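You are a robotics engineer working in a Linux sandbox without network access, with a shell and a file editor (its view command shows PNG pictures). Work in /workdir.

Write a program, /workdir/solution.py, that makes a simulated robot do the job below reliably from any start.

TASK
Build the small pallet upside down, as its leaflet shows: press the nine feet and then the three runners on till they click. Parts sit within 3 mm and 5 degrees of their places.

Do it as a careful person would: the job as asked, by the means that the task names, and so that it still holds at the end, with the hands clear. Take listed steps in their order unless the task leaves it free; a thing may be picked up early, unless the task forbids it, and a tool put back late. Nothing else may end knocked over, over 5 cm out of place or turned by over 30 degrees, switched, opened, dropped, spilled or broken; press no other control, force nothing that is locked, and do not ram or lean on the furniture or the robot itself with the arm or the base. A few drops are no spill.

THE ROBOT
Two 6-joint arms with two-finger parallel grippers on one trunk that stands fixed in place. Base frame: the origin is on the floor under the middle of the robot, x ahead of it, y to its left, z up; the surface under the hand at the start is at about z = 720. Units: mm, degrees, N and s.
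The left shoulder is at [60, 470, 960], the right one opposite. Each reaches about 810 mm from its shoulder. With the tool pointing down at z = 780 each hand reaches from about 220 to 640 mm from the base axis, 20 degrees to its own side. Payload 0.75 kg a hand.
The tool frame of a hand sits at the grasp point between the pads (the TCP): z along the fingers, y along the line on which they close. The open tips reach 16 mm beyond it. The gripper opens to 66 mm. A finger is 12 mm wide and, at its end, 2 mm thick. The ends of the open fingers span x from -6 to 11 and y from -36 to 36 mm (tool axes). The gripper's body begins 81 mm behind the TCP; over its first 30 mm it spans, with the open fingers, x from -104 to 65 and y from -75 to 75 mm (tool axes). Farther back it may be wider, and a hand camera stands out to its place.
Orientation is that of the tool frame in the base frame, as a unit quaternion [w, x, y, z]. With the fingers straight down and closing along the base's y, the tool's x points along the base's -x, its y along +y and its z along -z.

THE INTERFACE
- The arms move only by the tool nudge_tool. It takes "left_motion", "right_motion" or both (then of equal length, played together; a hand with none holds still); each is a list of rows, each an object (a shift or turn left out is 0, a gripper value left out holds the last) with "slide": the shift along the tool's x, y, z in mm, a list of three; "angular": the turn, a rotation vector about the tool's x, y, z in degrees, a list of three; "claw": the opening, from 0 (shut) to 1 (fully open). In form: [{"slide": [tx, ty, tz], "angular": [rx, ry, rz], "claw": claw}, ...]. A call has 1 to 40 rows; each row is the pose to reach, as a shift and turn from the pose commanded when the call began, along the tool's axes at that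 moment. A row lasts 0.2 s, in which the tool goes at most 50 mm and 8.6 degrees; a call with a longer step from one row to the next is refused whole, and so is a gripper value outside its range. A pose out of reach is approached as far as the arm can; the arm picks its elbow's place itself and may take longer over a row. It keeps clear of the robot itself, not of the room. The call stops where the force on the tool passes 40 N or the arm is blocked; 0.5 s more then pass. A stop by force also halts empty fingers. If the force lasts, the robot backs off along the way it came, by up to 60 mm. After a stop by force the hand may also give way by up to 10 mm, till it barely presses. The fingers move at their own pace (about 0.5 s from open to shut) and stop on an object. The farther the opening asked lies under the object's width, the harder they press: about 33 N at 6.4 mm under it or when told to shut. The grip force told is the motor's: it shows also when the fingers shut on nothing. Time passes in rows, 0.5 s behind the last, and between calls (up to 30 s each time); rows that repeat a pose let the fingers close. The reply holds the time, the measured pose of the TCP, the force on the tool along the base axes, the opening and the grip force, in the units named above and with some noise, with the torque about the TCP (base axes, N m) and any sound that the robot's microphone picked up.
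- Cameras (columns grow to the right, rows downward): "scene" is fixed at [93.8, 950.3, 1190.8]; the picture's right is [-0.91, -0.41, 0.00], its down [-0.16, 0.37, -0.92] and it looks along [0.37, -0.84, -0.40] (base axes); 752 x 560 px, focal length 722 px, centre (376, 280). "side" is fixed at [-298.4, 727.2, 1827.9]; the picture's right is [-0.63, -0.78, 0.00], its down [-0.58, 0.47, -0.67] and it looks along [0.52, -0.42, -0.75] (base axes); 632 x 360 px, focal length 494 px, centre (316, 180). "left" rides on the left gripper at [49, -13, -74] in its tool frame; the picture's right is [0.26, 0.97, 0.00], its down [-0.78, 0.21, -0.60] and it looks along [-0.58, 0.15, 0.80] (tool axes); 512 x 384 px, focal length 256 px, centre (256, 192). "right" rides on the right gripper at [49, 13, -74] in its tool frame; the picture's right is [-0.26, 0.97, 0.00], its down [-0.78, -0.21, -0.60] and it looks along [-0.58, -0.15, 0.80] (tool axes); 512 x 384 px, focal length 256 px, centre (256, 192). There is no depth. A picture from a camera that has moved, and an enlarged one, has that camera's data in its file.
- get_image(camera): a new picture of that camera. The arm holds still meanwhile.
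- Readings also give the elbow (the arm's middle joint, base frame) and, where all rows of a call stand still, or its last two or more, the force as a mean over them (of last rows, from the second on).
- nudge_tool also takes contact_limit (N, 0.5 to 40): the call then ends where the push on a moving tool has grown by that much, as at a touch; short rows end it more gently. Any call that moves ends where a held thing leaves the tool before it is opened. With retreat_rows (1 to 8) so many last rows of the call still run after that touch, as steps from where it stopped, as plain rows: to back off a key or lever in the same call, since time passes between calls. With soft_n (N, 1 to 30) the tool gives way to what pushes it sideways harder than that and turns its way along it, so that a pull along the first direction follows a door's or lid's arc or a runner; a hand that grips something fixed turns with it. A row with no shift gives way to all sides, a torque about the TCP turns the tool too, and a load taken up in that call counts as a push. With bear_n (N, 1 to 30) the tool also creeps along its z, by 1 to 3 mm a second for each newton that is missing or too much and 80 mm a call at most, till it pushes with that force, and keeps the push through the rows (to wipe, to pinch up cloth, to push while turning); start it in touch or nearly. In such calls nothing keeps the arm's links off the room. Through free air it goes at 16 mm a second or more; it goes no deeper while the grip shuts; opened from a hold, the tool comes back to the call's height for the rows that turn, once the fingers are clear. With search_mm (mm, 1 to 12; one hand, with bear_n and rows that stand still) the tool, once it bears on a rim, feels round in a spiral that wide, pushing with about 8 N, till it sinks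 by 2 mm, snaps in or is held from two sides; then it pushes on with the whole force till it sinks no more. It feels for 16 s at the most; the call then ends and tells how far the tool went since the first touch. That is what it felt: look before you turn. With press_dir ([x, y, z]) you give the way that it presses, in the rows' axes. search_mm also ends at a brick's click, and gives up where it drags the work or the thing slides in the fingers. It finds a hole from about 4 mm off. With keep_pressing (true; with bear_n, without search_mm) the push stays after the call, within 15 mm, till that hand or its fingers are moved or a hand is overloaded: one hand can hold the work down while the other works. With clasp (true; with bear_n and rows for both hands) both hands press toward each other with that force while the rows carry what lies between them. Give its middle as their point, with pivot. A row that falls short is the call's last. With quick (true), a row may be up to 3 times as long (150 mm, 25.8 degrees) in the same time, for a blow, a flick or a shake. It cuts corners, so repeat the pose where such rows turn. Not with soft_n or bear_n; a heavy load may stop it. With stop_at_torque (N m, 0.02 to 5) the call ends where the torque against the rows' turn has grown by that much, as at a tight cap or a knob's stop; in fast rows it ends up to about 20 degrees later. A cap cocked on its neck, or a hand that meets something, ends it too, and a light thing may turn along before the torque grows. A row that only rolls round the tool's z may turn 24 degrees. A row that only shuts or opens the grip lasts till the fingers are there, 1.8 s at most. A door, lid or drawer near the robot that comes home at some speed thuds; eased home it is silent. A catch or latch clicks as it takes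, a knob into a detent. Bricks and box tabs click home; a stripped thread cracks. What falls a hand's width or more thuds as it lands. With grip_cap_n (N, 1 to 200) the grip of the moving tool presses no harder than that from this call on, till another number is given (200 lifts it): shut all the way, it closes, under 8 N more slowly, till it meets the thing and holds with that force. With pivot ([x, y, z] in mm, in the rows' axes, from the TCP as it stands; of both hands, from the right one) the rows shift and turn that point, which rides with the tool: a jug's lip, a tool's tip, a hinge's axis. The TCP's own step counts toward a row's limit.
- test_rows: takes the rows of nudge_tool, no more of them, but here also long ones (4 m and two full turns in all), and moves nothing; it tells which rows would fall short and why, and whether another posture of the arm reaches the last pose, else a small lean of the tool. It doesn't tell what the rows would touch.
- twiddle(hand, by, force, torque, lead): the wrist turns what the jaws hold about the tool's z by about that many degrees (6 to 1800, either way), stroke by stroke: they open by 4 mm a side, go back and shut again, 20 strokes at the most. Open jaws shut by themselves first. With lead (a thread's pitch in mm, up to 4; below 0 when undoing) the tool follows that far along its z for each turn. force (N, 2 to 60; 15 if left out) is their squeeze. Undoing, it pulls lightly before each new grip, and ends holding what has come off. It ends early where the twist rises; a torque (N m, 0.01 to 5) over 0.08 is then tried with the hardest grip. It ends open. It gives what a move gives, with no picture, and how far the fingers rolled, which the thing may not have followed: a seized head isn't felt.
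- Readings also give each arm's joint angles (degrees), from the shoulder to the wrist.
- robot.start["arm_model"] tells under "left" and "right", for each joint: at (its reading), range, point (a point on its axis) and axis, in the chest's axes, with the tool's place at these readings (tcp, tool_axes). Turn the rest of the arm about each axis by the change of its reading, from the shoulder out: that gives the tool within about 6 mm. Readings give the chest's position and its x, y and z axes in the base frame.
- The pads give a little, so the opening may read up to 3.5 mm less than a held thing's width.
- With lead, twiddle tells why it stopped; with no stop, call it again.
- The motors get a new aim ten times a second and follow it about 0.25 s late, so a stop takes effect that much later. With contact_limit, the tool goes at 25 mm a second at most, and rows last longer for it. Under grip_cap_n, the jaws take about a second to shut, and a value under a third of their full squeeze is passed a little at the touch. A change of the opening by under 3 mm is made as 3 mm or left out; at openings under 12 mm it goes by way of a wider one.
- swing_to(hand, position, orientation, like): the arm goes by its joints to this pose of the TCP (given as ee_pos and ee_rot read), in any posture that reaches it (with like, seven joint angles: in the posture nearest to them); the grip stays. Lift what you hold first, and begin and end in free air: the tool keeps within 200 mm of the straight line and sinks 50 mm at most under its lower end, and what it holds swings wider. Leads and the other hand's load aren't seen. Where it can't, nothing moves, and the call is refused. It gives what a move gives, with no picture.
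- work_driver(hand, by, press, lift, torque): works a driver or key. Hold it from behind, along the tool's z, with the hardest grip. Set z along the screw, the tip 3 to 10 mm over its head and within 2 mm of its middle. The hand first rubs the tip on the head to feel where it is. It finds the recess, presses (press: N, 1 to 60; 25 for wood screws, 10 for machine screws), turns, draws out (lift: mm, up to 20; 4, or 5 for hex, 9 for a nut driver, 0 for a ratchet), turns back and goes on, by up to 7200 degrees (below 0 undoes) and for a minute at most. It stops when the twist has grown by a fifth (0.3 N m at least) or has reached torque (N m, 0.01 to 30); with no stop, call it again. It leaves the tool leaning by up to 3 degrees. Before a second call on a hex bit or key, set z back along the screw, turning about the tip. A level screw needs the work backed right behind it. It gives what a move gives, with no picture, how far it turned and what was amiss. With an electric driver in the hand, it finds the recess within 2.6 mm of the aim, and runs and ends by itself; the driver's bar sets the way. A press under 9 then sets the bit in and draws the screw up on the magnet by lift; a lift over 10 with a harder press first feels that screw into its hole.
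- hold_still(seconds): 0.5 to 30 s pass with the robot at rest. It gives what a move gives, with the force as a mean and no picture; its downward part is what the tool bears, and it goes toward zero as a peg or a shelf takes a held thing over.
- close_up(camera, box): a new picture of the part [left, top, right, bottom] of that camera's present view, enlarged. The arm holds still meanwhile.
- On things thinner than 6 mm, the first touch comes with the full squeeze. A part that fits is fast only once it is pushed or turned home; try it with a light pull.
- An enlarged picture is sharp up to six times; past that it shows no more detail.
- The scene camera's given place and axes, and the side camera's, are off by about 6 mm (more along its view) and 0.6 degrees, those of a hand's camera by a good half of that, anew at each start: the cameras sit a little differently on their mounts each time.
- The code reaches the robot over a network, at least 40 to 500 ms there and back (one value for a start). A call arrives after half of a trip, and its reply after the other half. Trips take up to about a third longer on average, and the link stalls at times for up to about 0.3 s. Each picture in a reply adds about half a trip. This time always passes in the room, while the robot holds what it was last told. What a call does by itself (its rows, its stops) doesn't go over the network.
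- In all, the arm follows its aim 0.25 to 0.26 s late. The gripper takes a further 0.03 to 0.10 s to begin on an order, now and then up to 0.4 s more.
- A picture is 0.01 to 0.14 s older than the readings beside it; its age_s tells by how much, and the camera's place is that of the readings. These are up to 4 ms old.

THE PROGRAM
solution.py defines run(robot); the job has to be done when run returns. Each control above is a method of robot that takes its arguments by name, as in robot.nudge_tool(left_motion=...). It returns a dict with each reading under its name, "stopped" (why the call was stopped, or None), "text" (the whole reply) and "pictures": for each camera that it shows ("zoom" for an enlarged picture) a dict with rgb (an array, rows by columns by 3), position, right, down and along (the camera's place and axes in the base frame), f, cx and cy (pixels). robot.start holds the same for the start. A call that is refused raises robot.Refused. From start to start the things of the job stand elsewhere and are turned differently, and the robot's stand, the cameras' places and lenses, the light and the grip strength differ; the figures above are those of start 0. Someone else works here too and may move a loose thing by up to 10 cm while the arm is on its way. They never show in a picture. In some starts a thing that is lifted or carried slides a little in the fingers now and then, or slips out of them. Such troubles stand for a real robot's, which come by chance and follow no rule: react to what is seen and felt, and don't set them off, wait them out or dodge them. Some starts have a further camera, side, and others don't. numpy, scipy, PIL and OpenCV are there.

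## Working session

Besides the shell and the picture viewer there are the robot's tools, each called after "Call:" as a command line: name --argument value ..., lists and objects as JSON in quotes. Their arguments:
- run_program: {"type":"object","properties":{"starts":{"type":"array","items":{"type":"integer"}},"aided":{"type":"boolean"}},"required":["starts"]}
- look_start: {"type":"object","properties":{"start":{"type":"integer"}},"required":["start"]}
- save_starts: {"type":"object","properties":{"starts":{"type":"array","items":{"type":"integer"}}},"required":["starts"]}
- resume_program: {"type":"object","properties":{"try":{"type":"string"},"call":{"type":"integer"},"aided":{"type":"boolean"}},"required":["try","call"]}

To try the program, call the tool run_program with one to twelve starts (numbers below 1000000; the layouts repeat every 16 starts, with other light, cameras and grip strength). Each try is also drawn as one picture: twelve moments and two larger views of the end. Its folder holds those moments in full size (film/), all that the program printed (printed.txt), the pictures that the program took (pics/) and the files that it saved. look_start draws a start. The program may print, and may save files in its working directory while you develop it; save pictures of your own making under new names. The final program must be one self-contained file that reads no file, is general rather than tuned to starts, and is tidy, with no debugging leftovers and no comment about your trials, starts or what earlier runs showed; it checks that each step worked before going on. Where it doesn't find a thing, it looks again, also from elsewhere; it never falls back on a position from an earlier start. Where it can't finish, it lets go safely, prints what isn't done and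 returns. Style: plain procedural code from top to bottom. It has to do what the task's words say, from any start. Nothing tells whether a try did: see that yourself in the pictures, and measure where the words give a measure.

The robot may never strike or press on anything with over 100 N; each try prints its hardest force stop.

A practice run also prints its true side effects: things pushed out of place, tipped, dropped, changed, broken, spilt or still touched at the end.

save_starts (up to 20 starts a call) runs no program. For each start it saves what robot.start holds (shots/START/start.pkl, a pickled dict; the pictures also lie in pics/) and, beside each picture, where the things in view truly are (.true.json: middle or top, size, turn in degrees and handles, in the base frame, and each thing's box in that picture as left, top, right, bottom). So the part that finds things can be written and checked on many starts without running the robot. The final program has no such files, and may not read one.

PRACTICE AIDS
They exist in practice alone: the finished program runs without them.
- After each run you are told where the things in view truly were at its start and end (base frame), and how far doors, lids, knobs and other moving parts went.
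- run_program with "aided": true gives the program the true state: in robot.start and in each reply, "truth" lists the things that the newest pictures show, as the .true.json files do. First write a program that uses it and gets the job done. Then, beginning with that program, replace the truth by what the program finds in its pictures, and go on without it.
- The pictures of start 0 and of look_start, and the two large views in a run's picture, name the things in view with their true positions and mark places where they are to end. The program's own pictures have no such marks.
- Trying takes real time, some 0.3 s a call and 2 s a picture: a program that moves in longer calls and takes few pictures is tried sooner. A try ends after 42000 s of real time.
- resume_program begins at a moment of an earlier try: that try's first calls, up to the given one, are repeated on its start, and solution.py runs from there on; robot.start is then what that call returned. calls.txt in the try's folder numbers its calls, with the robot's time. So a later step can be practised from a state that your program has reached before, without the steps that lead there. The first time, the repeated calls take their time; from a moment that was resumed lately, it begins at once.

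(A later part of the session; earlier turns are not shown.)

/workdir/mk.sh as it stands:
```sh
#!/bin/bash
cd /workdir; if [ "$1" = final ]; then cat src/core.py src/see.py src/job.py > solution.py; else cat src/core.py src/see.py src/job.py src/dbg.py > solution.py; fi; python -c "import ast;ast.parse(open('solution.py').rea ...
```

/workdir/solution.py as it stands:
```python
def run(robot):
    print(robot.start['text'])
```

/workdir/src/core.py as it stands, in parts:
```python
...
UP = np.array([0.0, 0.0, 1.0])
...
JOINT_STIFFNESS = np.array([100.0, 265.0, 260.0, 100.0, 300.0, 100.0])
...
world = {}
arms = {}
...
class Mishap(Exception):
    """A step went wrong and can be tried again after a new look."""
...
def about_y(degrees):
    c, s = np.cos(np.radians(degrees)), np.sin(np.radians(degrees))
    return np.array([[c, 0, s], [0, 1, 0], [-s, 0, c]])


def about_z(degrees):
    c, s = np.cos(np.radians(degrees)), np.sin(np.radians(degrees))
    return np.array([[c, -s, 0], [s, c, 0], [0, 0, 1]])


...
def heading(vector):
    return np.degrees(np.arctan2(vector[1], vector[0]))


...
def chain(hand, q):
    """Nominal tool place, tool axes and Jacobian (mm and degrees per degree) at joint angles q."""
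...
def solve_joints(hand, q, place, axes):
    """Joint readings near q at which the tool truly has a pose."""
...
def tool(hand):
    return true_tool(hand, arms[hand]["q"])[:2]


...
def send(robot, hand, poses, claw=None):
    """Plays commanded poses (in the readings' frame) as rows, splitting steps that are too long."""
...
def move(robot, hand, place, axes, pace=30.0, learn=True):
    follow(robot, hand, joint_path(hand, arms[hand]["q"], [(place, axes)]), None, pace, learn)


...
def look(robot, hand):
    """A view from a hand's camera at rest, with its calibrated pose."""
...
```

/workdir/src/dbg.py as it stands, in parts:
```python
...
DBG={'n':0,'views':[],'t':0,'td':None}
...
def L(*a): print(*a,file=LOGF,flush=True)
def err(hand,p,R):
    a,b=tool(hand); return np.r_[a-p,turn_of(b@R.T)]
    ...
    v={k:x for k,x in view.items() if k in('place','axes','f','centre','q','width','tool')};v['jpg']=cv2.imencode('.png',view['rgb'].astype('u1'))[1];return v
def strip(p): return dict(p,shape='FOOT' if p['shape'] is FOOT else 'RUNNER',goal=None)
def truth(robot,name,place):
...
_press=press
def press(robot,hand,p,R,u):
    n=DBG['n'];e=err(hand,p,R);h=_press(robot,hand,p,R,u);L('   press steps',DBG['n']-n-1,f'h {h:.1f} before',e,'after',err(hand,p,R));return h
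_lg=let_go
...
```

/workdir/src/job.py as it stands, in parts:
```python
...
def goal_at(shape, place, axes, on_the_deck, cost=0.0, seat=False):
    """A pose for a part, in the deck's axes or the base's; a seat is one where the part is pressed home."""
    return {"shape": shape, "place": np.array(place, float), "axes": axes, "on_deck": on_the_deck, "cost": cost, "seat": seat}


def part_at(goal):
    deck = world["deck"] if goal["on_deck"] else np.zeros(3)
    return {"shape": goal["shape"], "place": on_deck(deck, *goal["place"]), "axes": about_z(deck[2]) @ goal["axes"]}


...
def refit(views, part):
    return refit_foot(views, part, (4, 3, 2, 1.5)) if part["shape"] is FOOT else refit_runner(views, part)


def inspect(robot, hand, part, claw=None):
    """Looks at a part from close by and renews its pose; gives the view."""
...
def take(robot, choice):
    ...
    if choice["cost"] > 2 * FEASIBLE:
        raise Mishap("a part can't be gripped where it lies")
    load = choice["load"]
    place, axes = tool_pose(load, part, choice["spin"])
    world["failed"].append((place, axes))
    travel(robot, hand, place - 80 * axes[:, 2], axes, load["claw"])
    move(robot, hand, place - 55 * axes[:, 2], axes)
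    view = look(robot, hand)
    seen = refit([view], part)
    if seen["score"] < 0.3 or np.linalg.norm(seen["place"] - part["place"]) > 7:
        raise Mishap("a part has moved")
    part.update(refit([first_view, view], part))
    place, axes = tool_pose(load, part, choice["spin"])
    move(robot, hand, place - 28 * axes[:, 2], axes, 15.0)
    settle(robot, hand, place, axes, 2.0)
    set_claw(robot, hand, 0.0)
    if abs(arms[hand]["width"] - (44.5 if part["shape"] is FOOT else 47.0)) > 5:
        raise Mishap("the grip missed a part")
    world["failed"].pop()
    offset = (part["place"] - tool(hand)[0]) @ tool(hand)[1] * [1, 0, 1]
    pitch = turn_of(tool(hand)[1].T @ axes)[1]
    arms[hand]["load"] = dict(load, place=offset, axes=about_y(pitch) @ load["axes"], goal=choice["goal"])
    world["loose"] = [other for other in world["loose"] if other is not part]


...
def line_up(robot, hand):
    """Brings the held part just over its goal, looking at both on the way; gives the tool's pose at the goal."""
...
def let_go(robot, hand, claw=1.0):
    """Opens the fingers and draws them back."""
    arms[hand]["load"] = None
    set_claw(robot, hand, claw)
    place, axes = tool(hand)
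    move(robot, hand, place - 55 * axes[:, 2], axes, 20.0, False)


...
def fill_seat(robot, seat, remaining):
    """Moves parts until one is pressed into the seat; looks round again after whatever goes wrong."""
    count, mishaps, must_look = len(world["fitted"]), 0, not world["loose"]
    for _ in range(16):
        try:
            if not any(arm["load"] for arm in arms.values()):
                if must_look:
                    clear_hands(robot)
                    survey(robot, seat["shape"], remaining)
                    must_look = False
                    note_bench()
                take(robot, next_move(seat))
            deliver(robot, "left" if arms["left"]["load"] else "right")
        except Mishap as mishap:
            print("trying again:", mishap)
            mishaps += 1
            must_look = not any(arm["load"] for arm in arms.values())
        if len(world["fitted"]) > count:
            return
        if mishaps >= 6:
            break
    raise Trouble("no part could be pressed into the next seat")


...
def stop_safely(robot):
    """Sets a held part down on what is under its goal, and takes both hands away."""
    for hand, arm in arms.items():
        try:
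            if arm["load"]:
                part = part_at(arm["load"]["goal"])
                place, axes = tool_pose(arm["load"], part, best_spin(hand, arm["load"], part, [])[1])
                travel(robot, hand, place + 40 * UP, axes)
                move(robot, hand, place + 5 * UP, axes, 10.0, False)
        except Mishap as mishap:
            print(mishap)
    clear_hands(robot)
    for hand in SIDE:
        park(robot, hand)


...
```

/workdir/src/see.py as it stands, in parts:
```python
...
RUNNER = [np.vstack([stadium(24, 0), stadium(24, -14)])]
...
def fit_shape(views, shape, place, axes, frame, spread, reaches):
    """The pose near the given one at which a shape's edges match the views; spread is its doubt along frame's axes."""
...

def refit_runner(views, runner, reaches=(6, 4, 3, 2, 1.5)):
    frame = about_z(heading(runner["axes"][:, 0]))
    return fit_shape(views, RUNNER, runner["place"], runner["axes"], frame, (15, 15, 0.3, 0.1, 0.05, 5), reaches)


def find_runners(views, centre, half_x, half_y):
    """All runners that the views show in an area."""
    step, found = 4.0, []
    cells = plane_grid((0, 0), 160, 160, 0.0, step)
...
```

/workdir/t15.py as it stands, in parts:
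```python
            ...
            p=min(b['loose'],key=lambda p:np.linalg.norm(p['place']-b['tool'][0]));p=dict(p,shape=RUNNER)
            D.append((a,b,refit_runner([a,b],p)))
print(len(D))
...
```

```bash
cd /workdir && cat > ed.py <<'EOF'
def rep(t,a,b):
    assert t.count(a)==1,(t.count(a),a); return t.replace(a,b)
def fn(t,name,new):
    """replace top-level function"""
    i=t.index('def '+name+'(');k=t.find('\n\n\n',i)
    if k<0: k=len(t)-1
    return t[:i]+new.strip('\n')+t[k:]
class F:
    def __init__(s,n): s.n='/workdir/src/'+n+'.py';s.t=open(s.n).read()
    def rep(s,a,b): s.t=rep(s.t,a,b);return s
    def fn(s,n,new): s.t=fn(s.t,n,new);return s
    def save(s): open(s.n,'w').write(s.t)
EOF
python - <<'EOF'
from ed import *
s=F('see')
s.fn('refit_runner','''
def refit_runner(views, runner, reaches=(6, 4, 3, 2, 1.5)):
    """Fits a runner at its expected height and slope or, if that matches clearly better, at another."""
    frame = about_z(heading(runner["axes"][:, 0]))
    kept, free = [fit_shape(views, RUNNER, runner["place"], runner["axes"], frame, spread, reaches)
                  for spread in ((15, 15, 0.3, 0.1, 0.05, 5), (15, 15, 3, 1, 1, 5))]
    return free if free["score"] > kept["score"] + 0.035 else kept
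''').save()
j=F('job')
j.rep('''    seen = refit([view], part)
    if seen["score"] < 0.3 or np.linalg.norm(seen["place"] - part["place"]) > 7:
        raise Mishap("a part has moved")
    part.update(refit([first_view, view], part))
''','''    part.update(refit([first_view, view], part))
    seen = refit([view], part)
    if seen["score"] < 0.3 or np.linalg.norm(seen["place"] - part["place"]) > 8:
        raise Mishap("a part has moved")
''')
j.rep('''    arms[hand]["load"] = dict(load, place=offset, axes=about_y(pitch) @ load["axes"], goal=choice["goal"])
''','''    arms[hand]["load"] = dict(load, place=offset, axes=about_y(pitch) @ load["axes"], goal=choice["goal"], tries=0,
                              origin=goal_at(part["shape"], part["place"], part["axes"], False))
''')
j.fn('press','''
def press(robot, hand, place, axes, force):
    """Pushes the held part toward its seat and eases off in one call; gives how far it then stands over its seat."""
    seated = solve_joints(hand, arms[hand]["q"], place, axes)
    per_newton = np.degrees(np.degrees(chain(hand, seated)[2][:3].T @ -UP) / 1000 / JOINT_STIFFNESS)
    touching = seated + arms[hand]["bias"] + [0, 1.2, 0, 0, 0, 0]
    send(robot, hand, [chain(hand, touching + push * per_newton)[:2] for push in [force / 2] + [force] * 4 + [force / 2, 2]])
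    return tool(hand)[0][2] - place[2]
''')
j.fn('deliver','''
def press_home(robot, hand, place, axes):
    """Presses harder step by step till the held part clicks; tells whether it did."""
    snaps = world["snaps"]
    for force in (11, 17, 23, 29, 35, 40, 46):
        height = press(robot, hand, place, axes, force)
        if world["snaps"] > snaps or height > 7:
            break
    if world["snaps"] > snaps and height > 2:
        press(robot, hand, place, axes, 29)
    arms[hand]["lead"][:] = 0
    send(robot, hand, [chain(hand, arms[hand]["q"])[:2]] * 2)
    return world["snaps"] > snaps


def deliver(robot, hand):
    """Puts the held part down at its goal, or presses it home if that is its seat; after two misses, puts it back."""
    load, snaps = arms[hand]["load"], world["snaps"]
    load["tries"] += 1
    if load["tries"] > 2:
        load["goal"] = load["origin"]
    goal = load["goal"]
    place, axes = line_up(robot, hand)
    move(robot, hand, place + (2.0 if goal["seat"] else -1.5) * UP, axes, 10.0, False)
    if goal["seat"] and world["snaps"] == snaps and not press_home(robot, hand, place, axes):
        raise Mishap("a part doesn't click into its seat")
    if not goal["seat"] and tool(hand)[0][2] > place[2] + 7 and load["tries"] < 4:
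        raise Mishap("a part doesn't go down into its place")
    part = part_at(goal)
    world["fitted" if goal["seat"] else "loose"].append(goal if goal["seat"] else part)
    let_go(robot, hand, load["claw"])
    if goal is load["origin"]:
        raise Mishap("a part has been put back")
    if goal["seat"]:
        seen = refit([look(robot, hand)], part)
        if seen["score"] < 0.4 or np.linalg.norm(seen["place"] - part["place"]) > 8:
            try:
                inspect(robot, hand, part)
            except Mishap:
                world["fitted"].pop()
                raise
''')
j.rep('''    """Sets a held part down on what is under its goal, and takes both hands away."""
    for hand, arm in arms.items():
        try:
            if arm["load"]:
                part = part_at(arm["load"]["goal"])
''','''    """Sets a held part down where it was taken from, and takes both hands away."""
    for hand, arm in arms.items():
        try:
            if arm["load"]:
                part = part_at(arm["load"]["origin"])
''')
j.rep('move(robot, hand, place + 5 * UP, axes, 10.0, False)','move(robot, hand, place, axes, 10.0, False)')
j.rep('for _ in range(16):','for _ in range(24):').rep('if mishaps >= 6:','if mishaps >= 10:')
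j.save()
d=F('dbg')
d.rep("goal=None)","goal=None,origin=None)")
d.rep("""    n=DBG['n'];e=err(hand,p,R);h=_press(robot,hand,p,R,u);L('   press steps',DBG['n']-n-1,f'h {h:.1f} before',e,'after',err(hand,p,R));return h""",
"""    e=err(hand,p,R);h=_press(robot,hand,p,R,u);L('   press',u,f'h {h:.1f} before',e[:3],'after',err(hand,p,R),DBG['r'][hand+'_wrist_force']);return h""")
d.save()
EOF
./mk.sh; rm -rf runs/015*/pics
```

```text
(no output)
```

Call:
run_program --starts '[7,0,3,4,13]' --aided true

```text
start 7: the program ran to its end; ended at 888 s after 553 calls; force stops 0; side effects: none; picture: runs/018_start7/film.png
truly, at the start (base frame, mm): pallet deck middle [489.0, 76.0, 733.0], turned -92.0 degrees; pallet foot middle [392.0, 496.0, 756.0], turned -90.0 degrees; pallet foot middle [392.0, 420.0, 756.0], turned -90.0 degrees; pallet foot middle [392.0, 344.0, 756.0], turned -90.0 degrees; pallet foot middle [309.0, 534.0, 743.0], turned 152.0 degrees; pallet foot middle [480.0, 420.0, 756.0], turned -90.0 degrees; pallet foot middle [480.0, 344.0, 756.0], turned -90.0 degrees; pallet foot middle [568.0, 496.0, 756.0], turned -90.0 degrees; pallet foot middle [568.0, 420.0, 756.0], turned -90.0 degrees; pallet foot middle [650.0, 377.0, 743.0], turned -91.0 degrees; pallet runner middle [487.0, -200.0, 737.0], turned -88.0 degrees; pallet runner middle [490.0, -278.0, 737.0], turned -88.0 degrees; pallet runner middle [492.0, -356.0, 737.0], turned -88.0 degrees; foot tray middle [480.0, 420.0, 725.0], turned -90.0 degrees; runner tray middle [490.0, -278.0, 724.0], turned -88.0 degrees
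truly, at the end (base frame, mm): pallet deck middle [493.0, 78.0, 733.0], turned -91.0 degrees; pallet foot middle [615.0, 243.0, 766.0], turned -122.0 degrees; pallet foot middle [610.0, 75.0, 766.0], turned 128.0 degrees; pallet foot middle [606.0, -93.0, 766.0], turned -115.0 degrees; pallet foot middle [375.0, 81.0, 766.0], turned 18.0 degrees; pallet foot middle [493.0, 78.0, 766.0], turned -132.0 degrees; pallet foot middle [488.0, -90.0, 766.0], turned -104.0 degrees; pallet foot middle [370.0, -87.0, 766.0], turned -151.0 degrees; pallet foot middle [497.0, 246.0, 766.0], turned -72.0 degrees; pallet foot middle [379.0, 249.0, 766.0], turned -28.0 degrees; pallet runner middle [497.0, 246.0, 799.0], turned -91.0 degrees; pallet runner middle [493.0, 78.0, 799.0], turned -91.0 degrees; pallet runner middle [488.0, -90.0, 799.0], turned -91.0 degrees; foot tray middle [480.0, 420.0, 725.0], turned -90.0 degrees; runner tray middle [490.0, -278.0, 724.0], turned -88.0 degrees; left full carton flap middle [584.0, -605.0, 1122.0], turned to 243.0 degrees (shut 0.0, open 190.0)
truly, parts that move: left full carton flap turns from 0 (shut) to 190 (open) degrees: 243 at the start, 243 to 243 on the way, 243 at the end; barcode reader clear key slides from 0 (shut) to 2 (open) mm: -0 at the start, -0 to -0 on the way, -0 at the end; barcode reader power key slides from 0 (shut) to 2 (open) mm: -0 at the start, -0 to -0 on the way, -0 at the end
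trying again: a part is not where it was
The pallet is built.

start 0: the program ran to its end; ended at 928 s after 551 calls; force stops 0; side effects: none; picture: runs/018_start0/film.png
truly, at the start (base frame, mm): pallet deck middle [406.0, 80.0, 733.0], turned -90.0 degrees; pallet foot middle [342.0, 496.0, 756.0], turned -90.0 degrees; pallet foot middle [342.0, 420.0, 756.0], turned -90.0 degrees; pallet foot middle [342.0, 344.0, 756.0], turned -90.0 degrees; pallet foot middle [430.0, 496.0, 756.0], turned -90.0 degrees; pallet foot middle [430.0, 420.0, 756.0], turned -90.0 degrees; pallet foot middle [430.0, 344.0, 756.0], turned -90.0 degrees; pallet foot middle [518.0, 496.0, 756.0], turned -90.0 degrees; pallet foot middle [518.0, 420.0, 756.0], turned -90.0 degrees; pallet foot middle [623.0, 448.0, 743.0], turned 154.0 degrees; pallet runner middle [451.0, -205.0, 737.0], turned -90.0 degrees; pallet runner middle [451.0, -283.0, 737.0], turned -90.0 degrees; pallet runner middle [451.0, -361.0, 737.0], turned -90.0 degrees; foot tray middle [430.0, 420.0, 725.0], turned -90.0 degrees; runner tray middle [451.0, -283.0, 724.0], turned -90.0 degrees; pallet leaflet middle [738.0, 166.0, 853.0], turned -85.0 degrees
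truly, at the end (base frame, mm): pallet deck middle [409.0, 79.0, 733.0], turned -90.0 degrees; pallet foot middle [528.0, 247.0, 766.0], turned -50.0 degrees; pallet foot middle [527.0, 79.0, 766.0], turned -40.0 degrees; pallet foot middle [527.0, -89.0, 766.0], turned -80.0 degrees; pallet foot middle [409.0, 79.0, 766.0], turned -140.0 degrees; pallet foot middle [291.0, 79.0, 766.0], turned -114.0 degrees; pallet foot middle [409.0, -89.0, 766.0], turned -70.0 degrees; pallet foot middle [291.0, -89.0, 766.0], turned -160.0 degrees; pallet foot middle [410.0, 247.0, 766.0], turned -71.0 degrees; pallet foot middle [292.0, 247.0, 766.0], turned -60.0 degrees; pallet runner middle [410.0, 247.0, 799.0], turned -90.0 degrees; pallet runner middle [409.0, 79.0, 799.0], turned -90.0 degrees; pallet runner middle [409.0, -89.0, 799.0], turned -90.0 degrees; foot tray middle [430.0, 420.0, 725.0], turned -90.0 degrees; runner tray middle [451.0, -283.0, 724.0], turned -90.0 degrees; left full carton flap middle [534.0, -605.0, 1122.0], turned to 243.0 degrees (shut 0.0, open 190.0)
truly, parts that move: left full carton flap turns from 0 (shut) to 190 (open) degrees: 243 at the start, 243 to 243 on the way, 243 at the end; barcode reader clear key slides from 0 (shut) to 2 (open) mm: -0 at the start, -0 to -0 on the way, -0 at the end; barcode reader power key slides from 0 (shut) to 2 (open) mm: -0 at the start, -0 to -0 on the way, -0 at the end
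trying again: a part has moved
trying again: a part is not where it was
trying again: a part slipped from the right hand
The pallet is built.

start 3: the program ran to its end; ended at 566 s after 435 calls; force stops 0; side effects: none; picture: runs/018_start3/film.png
truly, at the start (base frame, mm): pallet deck middle [445.0, 130.0, 733.0], turned -90.0 degrees; pallet foot middle [336.0, 549.0, 756.0], turned -91.0 degrees; pallet foot middle [335.0, 473.0, 756.0], turned -91.0 degrees; pallet foot middle [333.0, 397.0, 756.0], turned -91.0 degrees; pallet foot middle [424.0, 547.0, 756.0], turned -91.0 degrees; pallet foot middle [422.0, 471.0, 756.0], turned -91.0 degrees; pallet foot middle [421.0, 395.0, 756.0], turned -91.0 degrees; pallet foot middle [512.0, 545.0, 756.0], turned -91.0 degrees; pallet foot middle [510.0, 469.0, 756.0], turned -91.0 degrees; pallet foot middle [509.0, 393.0, 756.0], turned -91.0 degrees; pallet runner middle [452.0, -170.0, 737.0], turned -103.0 degrees; pallet runner middle [435.0, -246.0, 737.0], turned -103.0 degrees; pallet runner middle [417.0, -322.0, 737.0], turned -103.0 degrees; foot tray middle [422.0, 471.0, 725.0], turned -91.0 degrees; runner tray middle [435.0, -246.0, 724.0], turned -103.0 degrees
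truly, at the end (base frame, mm): pallet deck middle [448.0, 130.0, 733.0], turned -90.0 degrees; pallet foot middle [565.0, 298.0, 766.0], turned -131.0 degrees; pallet foot middle [566.0, 130.0, 766.0], turned 179.0 degrees; pallet foot middle [566.0, -38.0, 766.0], turned 170.0 degrees; pallet foot middle [447.0, 298.0, 766.0], turned -121.0 degrees; pallet foot middle [448.0, 130.0, 766.0], turned -161.0 degrees; pallet foot middle [448.0, -38.0, 766.0], turned 138.0 degrees; pallet foot middle [329.0, 298.0, 766.0], turned -132.0 degrees; pallet foot middle [330.0, 130.0, 766.0], turned -171.0 degrees; pallet foot middle [330.0, -38.0, 766.0], turned 179.0 degrees; pallet runner middle [447.0, 298.0, 799.0], turned -90.0 degrees; pallet runner middle [448.0, 130.0, 799.0], turned -90.0 degrees; pallet runner middle [448.0, -38.0, 799.0], turned -90.0 degrees; foot tray middle [423.0, 471.0, 725.0], turned -91.0 degrees; left full carton flap middle [534.0, -555.0, 1122.0], turned to 243.0 degrees (shut 0.0, open 190.0); runner tray middle [435.0, -246.0, 724.0], turned -103.0 degrees
truly, parts that move: left full carton flap turns from 0 (shut) to 190 (open) degrees: 243 at the start, 243 to 243 on the way, 243 at the end; barcode reader clear key slides from 0 (shut) to 2 (open) mm: -0 at the start, -0 to -0 on the way, -0 at the end; near full carton flap turns from 0 (shut) to 190 (open) degrees: 267 at the start, 267 to 267 on the way, 267 at the end
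The pallet is built.

start 4: the program ran to its end; ended at 815 s after 544 calls; force stops 0; side effects: none; picture: runs/018_start4/film.png
truly, at the start (base frame, mm): pallet deck middle [446.0, 75.0, 733.0], turned -88.0 degrees; pallet foot middle [342.0, 496.0, 756.0], turned -90.0 degrees; pallet foot middle [342.0, 420.0, 756.0], turned -90.0 degrees; pallet foot middle [342.0, 344.0, 756.0], turned -90.0 degrees; pallet foot middle [430.0, 496.0, 756.0], turned -90.0 degrees; pallet foot middle [430.0, 420.0, 756.0], turned -90.0 degrees; pallet foot middle [430.0, 344.0, 756.0], turned -90.0 degrees; pallet foot middle [518.0, 496.0, 756.0], turned -90.0 degrees; pallet foot middle [518.0, 420.0, 756.0], turned -90.0 degrees; pallet foot middle [628.0, 337.0, 743.0], turned -54.0 degrees; pallet runner middle [448.0, -208.0, 737.0], turned -80.0 degrees; pallet runner middle [463.0, -284.0, 737.0], turned -80.0 degrees; pallet runner middle [477.0, -361.0, 737.0], turned -80.0 degrees; foot tray middle [430.0, 420.0, 725.0], turned -90.0 degrees; runner tray middle [463.0, -284.0, 724.0], turned -80.0 degrees; barcode reader clear key middle [316.0, 738.0, 763.0], slid to -0.0 (shut 0.0, open 2.0)
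truly, at the end (base frame, mm): pallet deck middle [447.0, 75.0, 733.0], turned -88.0 degrees; pallet foot middle [329.0, 71.0, 766.0], turned 95.0 degrees; pallet foot middle [565.0, 78.0, 766.0], turned 165.0 degrees; pallet foot middle [570.0, -90.0, 766.0], turned 165.0 degrees; pallet foot middle [447.0, 75.0, 766.0], turned -137.0 degrees; pallet foot middle [452.0, -93.0, 766.0], turned 163.0 degrees; pallet foot middle [560.0, 246.0, 766.0], turned -62.0 degrees; pallet foot middle [334.0, -97.0, 766.0], turned -158.0 degrees; pallet foot middle [442.0, 243.0, 766.0], turned -158.0 degrees; pallet foot middle [324.0, 239.0, 766.0], turned 117.0 degrees; pallet runner middle [442.0, 243.0, 799.0], turned -88.0 degrees; pallet runner middle [447.0, 75.0, 799.0], turned -88.0 degrees; pallet runner middle [452.0, -93.0, 799.0], turned -88.0 degrees; foot tray middle [430.0, 420.0, 725.0], turned -90.0 degrees; left full carton flap middle [534.0, -605.0, 1122.0], turned to 243.0 degrees (shut 0.0, open 190.0); runner tray middle [463.0, -284.0, 724.0], turned -80.0 degrees
truly, parts that move: barcode reader clear key slides from 0 (shut) to 2 (open) mm: -0 at the start, -0 to -0 on the way, -0 at the end; left full carton flap turns from 0 (shut) to 190 (open) degrees: 243 at the start, 243 to 243 on the way, 243 at the end
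trying again: a part has moved
The pallet is built.

start 13: the program ran to its end; ended at 576 s after 436 calls; force stops 0; side effects: none; picture: runs/018_start13/film.png
truly, at the start (base frame, mm): pallet deck middle [452.0, 77.0, 733.0], turned -89.0 degrees; pallet foot middle [342.0, 496.0, 756.0], turned -90.0 degrees; pallet foot middle [342.0, 420.0, 756.0], turned -90.0 degrees; pallet foot middle [342.0, 344.0, 756.0], turned -90.0 degrees; pallet foot middle [430.0, 496.0, 756.0], turned -90.0 degrees; pallet foot middle [430.0, 420.0, 756.0], turned -90.0 degrees; pallet foot middle [430.0, 344.0, 756.0], turned -90.0 degrees; pallet foot middle [518.0, 496.0, 756.0], turned -90.0 degrees; pallet foot middle [518.0, 420.0, 756.0], turned -90.0 degrees; pallet foot middle [518.0, 344.0, 756.0], turned -90.0 degrees; pallet runner middle [470.0, -214.0, 737.0], turned -103.0 degrees; pallet runner middle [453.0, -290.0, 737.0], turned -103.0 degrees; pallet runner middle [435.0, -366.0, 737.0], turned -103.0 degrees; foot tray middle [430.0, 420.0, 725.0], turned -90.0 degrees
truly, at the end (base frame, mm): pallet deck middle [453.0, 77.0, 733.0], turned -89.0 degrees; pallet foot middle [568.0, 247.0, 766.0], turned -50.0 degrees; pallet foot middle [571.0, 79.0, 766.0], turned 161.0 degrees; pallet foot middle [574.0, -89.0, 766.0], turned 152.0 degrees; pallet foot middle [450.0, 245.0, 766.0], turned -119.0 degrees; pallet foot middle [453.0, 77.0, 766.0], turned -89.0 degrees; pallet foot middle [456.0, -91.0, 766.0], turned 111.0 degrees; pallet foot middle [332.0, 243.0, 766.0], turned -130.0 degrees; pallet foot middle [335.0, 75.0, 766.0], turned -179.0 degrees; pallet foot middle [338.0, -93.0, 766.0], turned -99.0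 degrees; pallet runner middle [450.0, 245.0, 799.0], turned -89.0 degrees; pallet runner middle [453.0, 77.0, 799.0], turned -89.0 degrees; pallet runner middle [456.0, -91.0, 799.0], turned -89.0 degrees; foot tray middle [430.0, 420.0, 725.0], turned -90.0 degrees; runner tray middle [453.0, -290.0, 724.0], turned -103.0 degrees; left full carton flap middle [534.0, -605.0, 1122.0], turned to 243.0 degrees (shut 0.0, open 190.0)
truly, parts that move: left full carton flap turns from 0 (shut) to 190 (open) degrees: 243 at the start, 243 to 243 on the way, 243 at the end; barcode reader clear key slides from 0 (shut) to 2 (open) mm: -0 at the start, -0 to -0 on the way, -0 at the end
The pallet is built.
```

```bash
cd /workdir; for r in runs/018*; do echo == $r; grep -B3 -A3 MISHAP $r/log.txt | cut -c1-250; done; grep -h -A1 "heard" runs/018*/log.txt | grep press | awk '{print $2}' | sort -n | uniq -c; grep -h "press" runs/018_start7/log.txt | tail -12 | cut -c1-160; grep -h "out of reach\|stopped in" runs/018*/log.txt | cut -c1-170
```

```text
== runs/018_start0
   inspect 48 [-0.5  0.1  0.1] 0.78 TRUE-est [ 3.1 -0.5 -1.8] tilt 0 yaw -0.4 deckerr [ 1.2 -1.  -0.1]
   refit [48, 49] [0.  0.  0.1] 0.41
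   refit [49] [ 6.  -2.2  0.2] -0.03
!!! MISHAP a part has moved call~ 167 view 49 t 322.5
survey views 50 56 expected 5 ['[424. 497. 757.] t0 0.82', '[512. 421. 757.] t0 0.80', '[511. 497. 758.] t0 0.78', '[618. 450. 743.] t94 0.91', '[339. 427. 743.] t92 0.58']
t=343.4 call~181 SEAT 4 left [424.  497.3 756.7] -> [  0.   0. 766.] seat=True cost 9 tilt 10 cpu 0.2
   inspect 56 [-0.2 -0.6 -0.1] 0.70 TRUE-est [ 3.3 -0.4 -0.7] tilt 0 yaw -0.4 deckerr [ 1.2 -1.  -0.1]
--
   lined TRUE-est [2.7 2.9 4. ] tilt 37 yaw -76.4 deckerr [ 0.5 -0.6 -0.4]
   let go at [0.1 0.7 4.7] TRUE-est [-1.9 36.6  0. ] tilt 93 yaw -87.4 deckerr [ 0.5 -0.6 -0.4]
t=501.7 call~267 SEAT 7 left [421.6 422.8 747. ] -> [421.6 422.8 756. ] seat=False cost 29 tilt 50 cpu 0.2
!!! MISHAP a part is not where it was call~ 269 view 75 t 507.9
survey views 76 82 expected 2 ['[617. 450. 743.] t95 0.92', '[416. 461. 748.] t92 0.87']
t=524.9 call~281 SEAT 7 left [416.3 460.8 748. ] -> [421.6 422.8 756. ] seat=False cost 28 tilt 50 cpu 0.2
   inspect 82 [ 0.2 -0.3 -1.1] 0.77 TRUE-est [ 3.3 -1.2  0.1] tilt 93 yaw -87.4 deckerr [ 0.5 -0.6 -0.4]
--
   settle 1 [ 0.6  0.5 -0.2  0.   0.1 -0.1] q [ 38.  38.  99. -15.  33.  47.] reach 435
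   took 47.2 [ 1.2 -0.  -3.7]
      >> 377 ['stopped in row 9 (right hand): the held thing left the tool; the commanded pose is now the measured one']
!!! MISHAP a part slipped from the right hand call~ 377 view 103 t 732.6
survey views 104 106 expected 3 ['[ 443. -282.  750.] t0 0.93', '[ 444. -361.  750.] t0 0.93', '[ 441. -193.  750.] t0 0.91']
t=741.7 call~383 SEAT 9 right [ 440.8 -193.1  750. ] -> [-34.5 -84.  768. ] seat=False cost 66 tilt 12 cpu 0.6
   inspect 106 [-0.  -0.4  0.2] 0.90 TRUE-est [-0.9 -0.2 -0.1] tilt 0 yaw -2.4 deckerr [ 0.7 -0.5 -0.3]
== runs/018_start13
== runs/018_start3
== runs/018_start4
   inspect 38 [0.3 0.2 0.1] 0.71 TRUE-est [ 1.9  0.9 -1.6] tilt 0 yaw 0.2 deckerr [ 1.3 -0.5  0. ]
   refit [38, 39] [ 0. -0.  0.] 0.35
   refit [39] [0. 0. 0.] -0.07
!!! MISHAP a part has moved call~ 122 view 39 t 226.5
survey views 40 46 expected 7 ['[519. 502. 758.] t0 0.83', '[519. 426. 757.] t0 0.83', '[432. 349. 757.] t0 0.82', '[431. 425. 757.] t0 0.80', '[431. 501. 758.] t0 0.79', '[630. 344. 744.] t93 0.94', '[372. 409. 749.] t94 0.77']
t=247.0 call~136 SEAT 2 left [432.2 348.9 756.8] -> [118.4 168.  766. ] seat=True cost 11 tilt 10 cpu 0.2
   inspect 46 [-0.6 -0.   0.9] 0.78 TRUE-est [ 1.8  0.3 -1.7] tilt 0 yaw 0.2 deckerr [ 1.3 -0.5  0. ]
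== runs/018_start7
   let go at [-0.8  0.4  0.5] TRUE-est [ 0.6 -0.4  0. ] tilt 0 yaw -61.4 deckerr [-0.4 -0.1  0.6]
   refit [66] [-0.5  0.5  0.3] 0.71
t=447.7 call~246 SEAT 7 left [209.1 215.6 745.1] -> [408.3 414.4 747. ] seat=False cost 29 tilt 90 cpu 0.7
!!! MISHAP a part is not where it was call~ 248 view 67 t 453.6
survey views 68 74 expected 2 ['[311. 529. 744.] t93 0.90', '[651. 369. 744.] t93 0.78']
t=470.4 call~260 SEAT 7 left [310.8 529.5 743.8] -> [478.5 413.3 747. ] seat=False cost 41 tilt 100 cpu 1.2
   inspect 74 [ 0.6  0.2 -0.4] 0.79 TRUE-est [-2.8 -1.6 -0.3] tilt 93 yaw 61.6 deckerr [-0.4 -0.1  0.6]
     26 11
     27 17
      7 23
   press 17 h 2.8 before [1.6 0.4 2.8] after [ 1.6  0.7  2.8  0.  -0.  -0.2] [-9.0, -7.3, 6.7]
   press 23 h 1.5 before [1.6 0.7 2.8] after [ 1.7  0.5  1.5  0.1 -0.3  0.1] [3.8, 3.9, 10.7]
   press 11 h 1.0 before [ 1.4 -0.5  9. ] after [ 0.4 -0.2  1.   0.  -0.1 -0. ] [-5.5, 4.3, 8.6]
   press 11 h 1.3 before [ 0.7 -0.2  2.6] after [ 0.5 -0.2  1.3 -0.  -0.2  0.1] [-5.9, 2.8, 11.9]
   press 11 h 0.5 before [ 0.2 -0.5  7.9] after [-0.6  0.4  0.5 -0.2 -0.1  0.5] [-1.0, 3.5, 5.3]
   press 11 h 1.9 before [ 0.3 -1.2  8.3] after [ 0.4 -0.7  1.9 -0.2 -0.1  0. ] [-1.1, -0.6, 12.0]
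   press 17 h 1.1 before [ 0.4 -0.7  1.9] after [-0.5 -0.7  1.1 -0.1  0.  -0. ] [-6.5, 4.6, 5.0]
   press 11 h 2.4 before [-0.1 -0.1  2.7] after [-0.1 -0.1  2.4  0.1  0.1  0.2] [-6.7, 2.8, 14.8]
   press 17 h 1.5 before [-0.1 -0.1  2.4] after [-0.4 -0.1  1.5  0.2  0.2  0.1] [-6.2, 1.2, 15.8]
   press 11 h -0.6 before [ 1.4 -0.7  6.9] after [ 0.5 -0.2 -0.6  0.2 -0.1 -0.2] [-1.2, 0.5, 4.9]
   press 11 h -1.0 before [-0.5  0.   1.3] after [-0.5  0.4 -1.  -0.3  0.1 -0.1] [-5.9, 5.6, 7.7]
   press 11 h -0.3 before [0.7 0.2 7. ] after [-0.3 -0.6 -0.3  0.1  0.   0.1] [-10.0, -9.5, 1.9]
      >> 377 ['stopped in row 9 (right hand): the held thing left the tool; the commanded pose is now the measured one']
```

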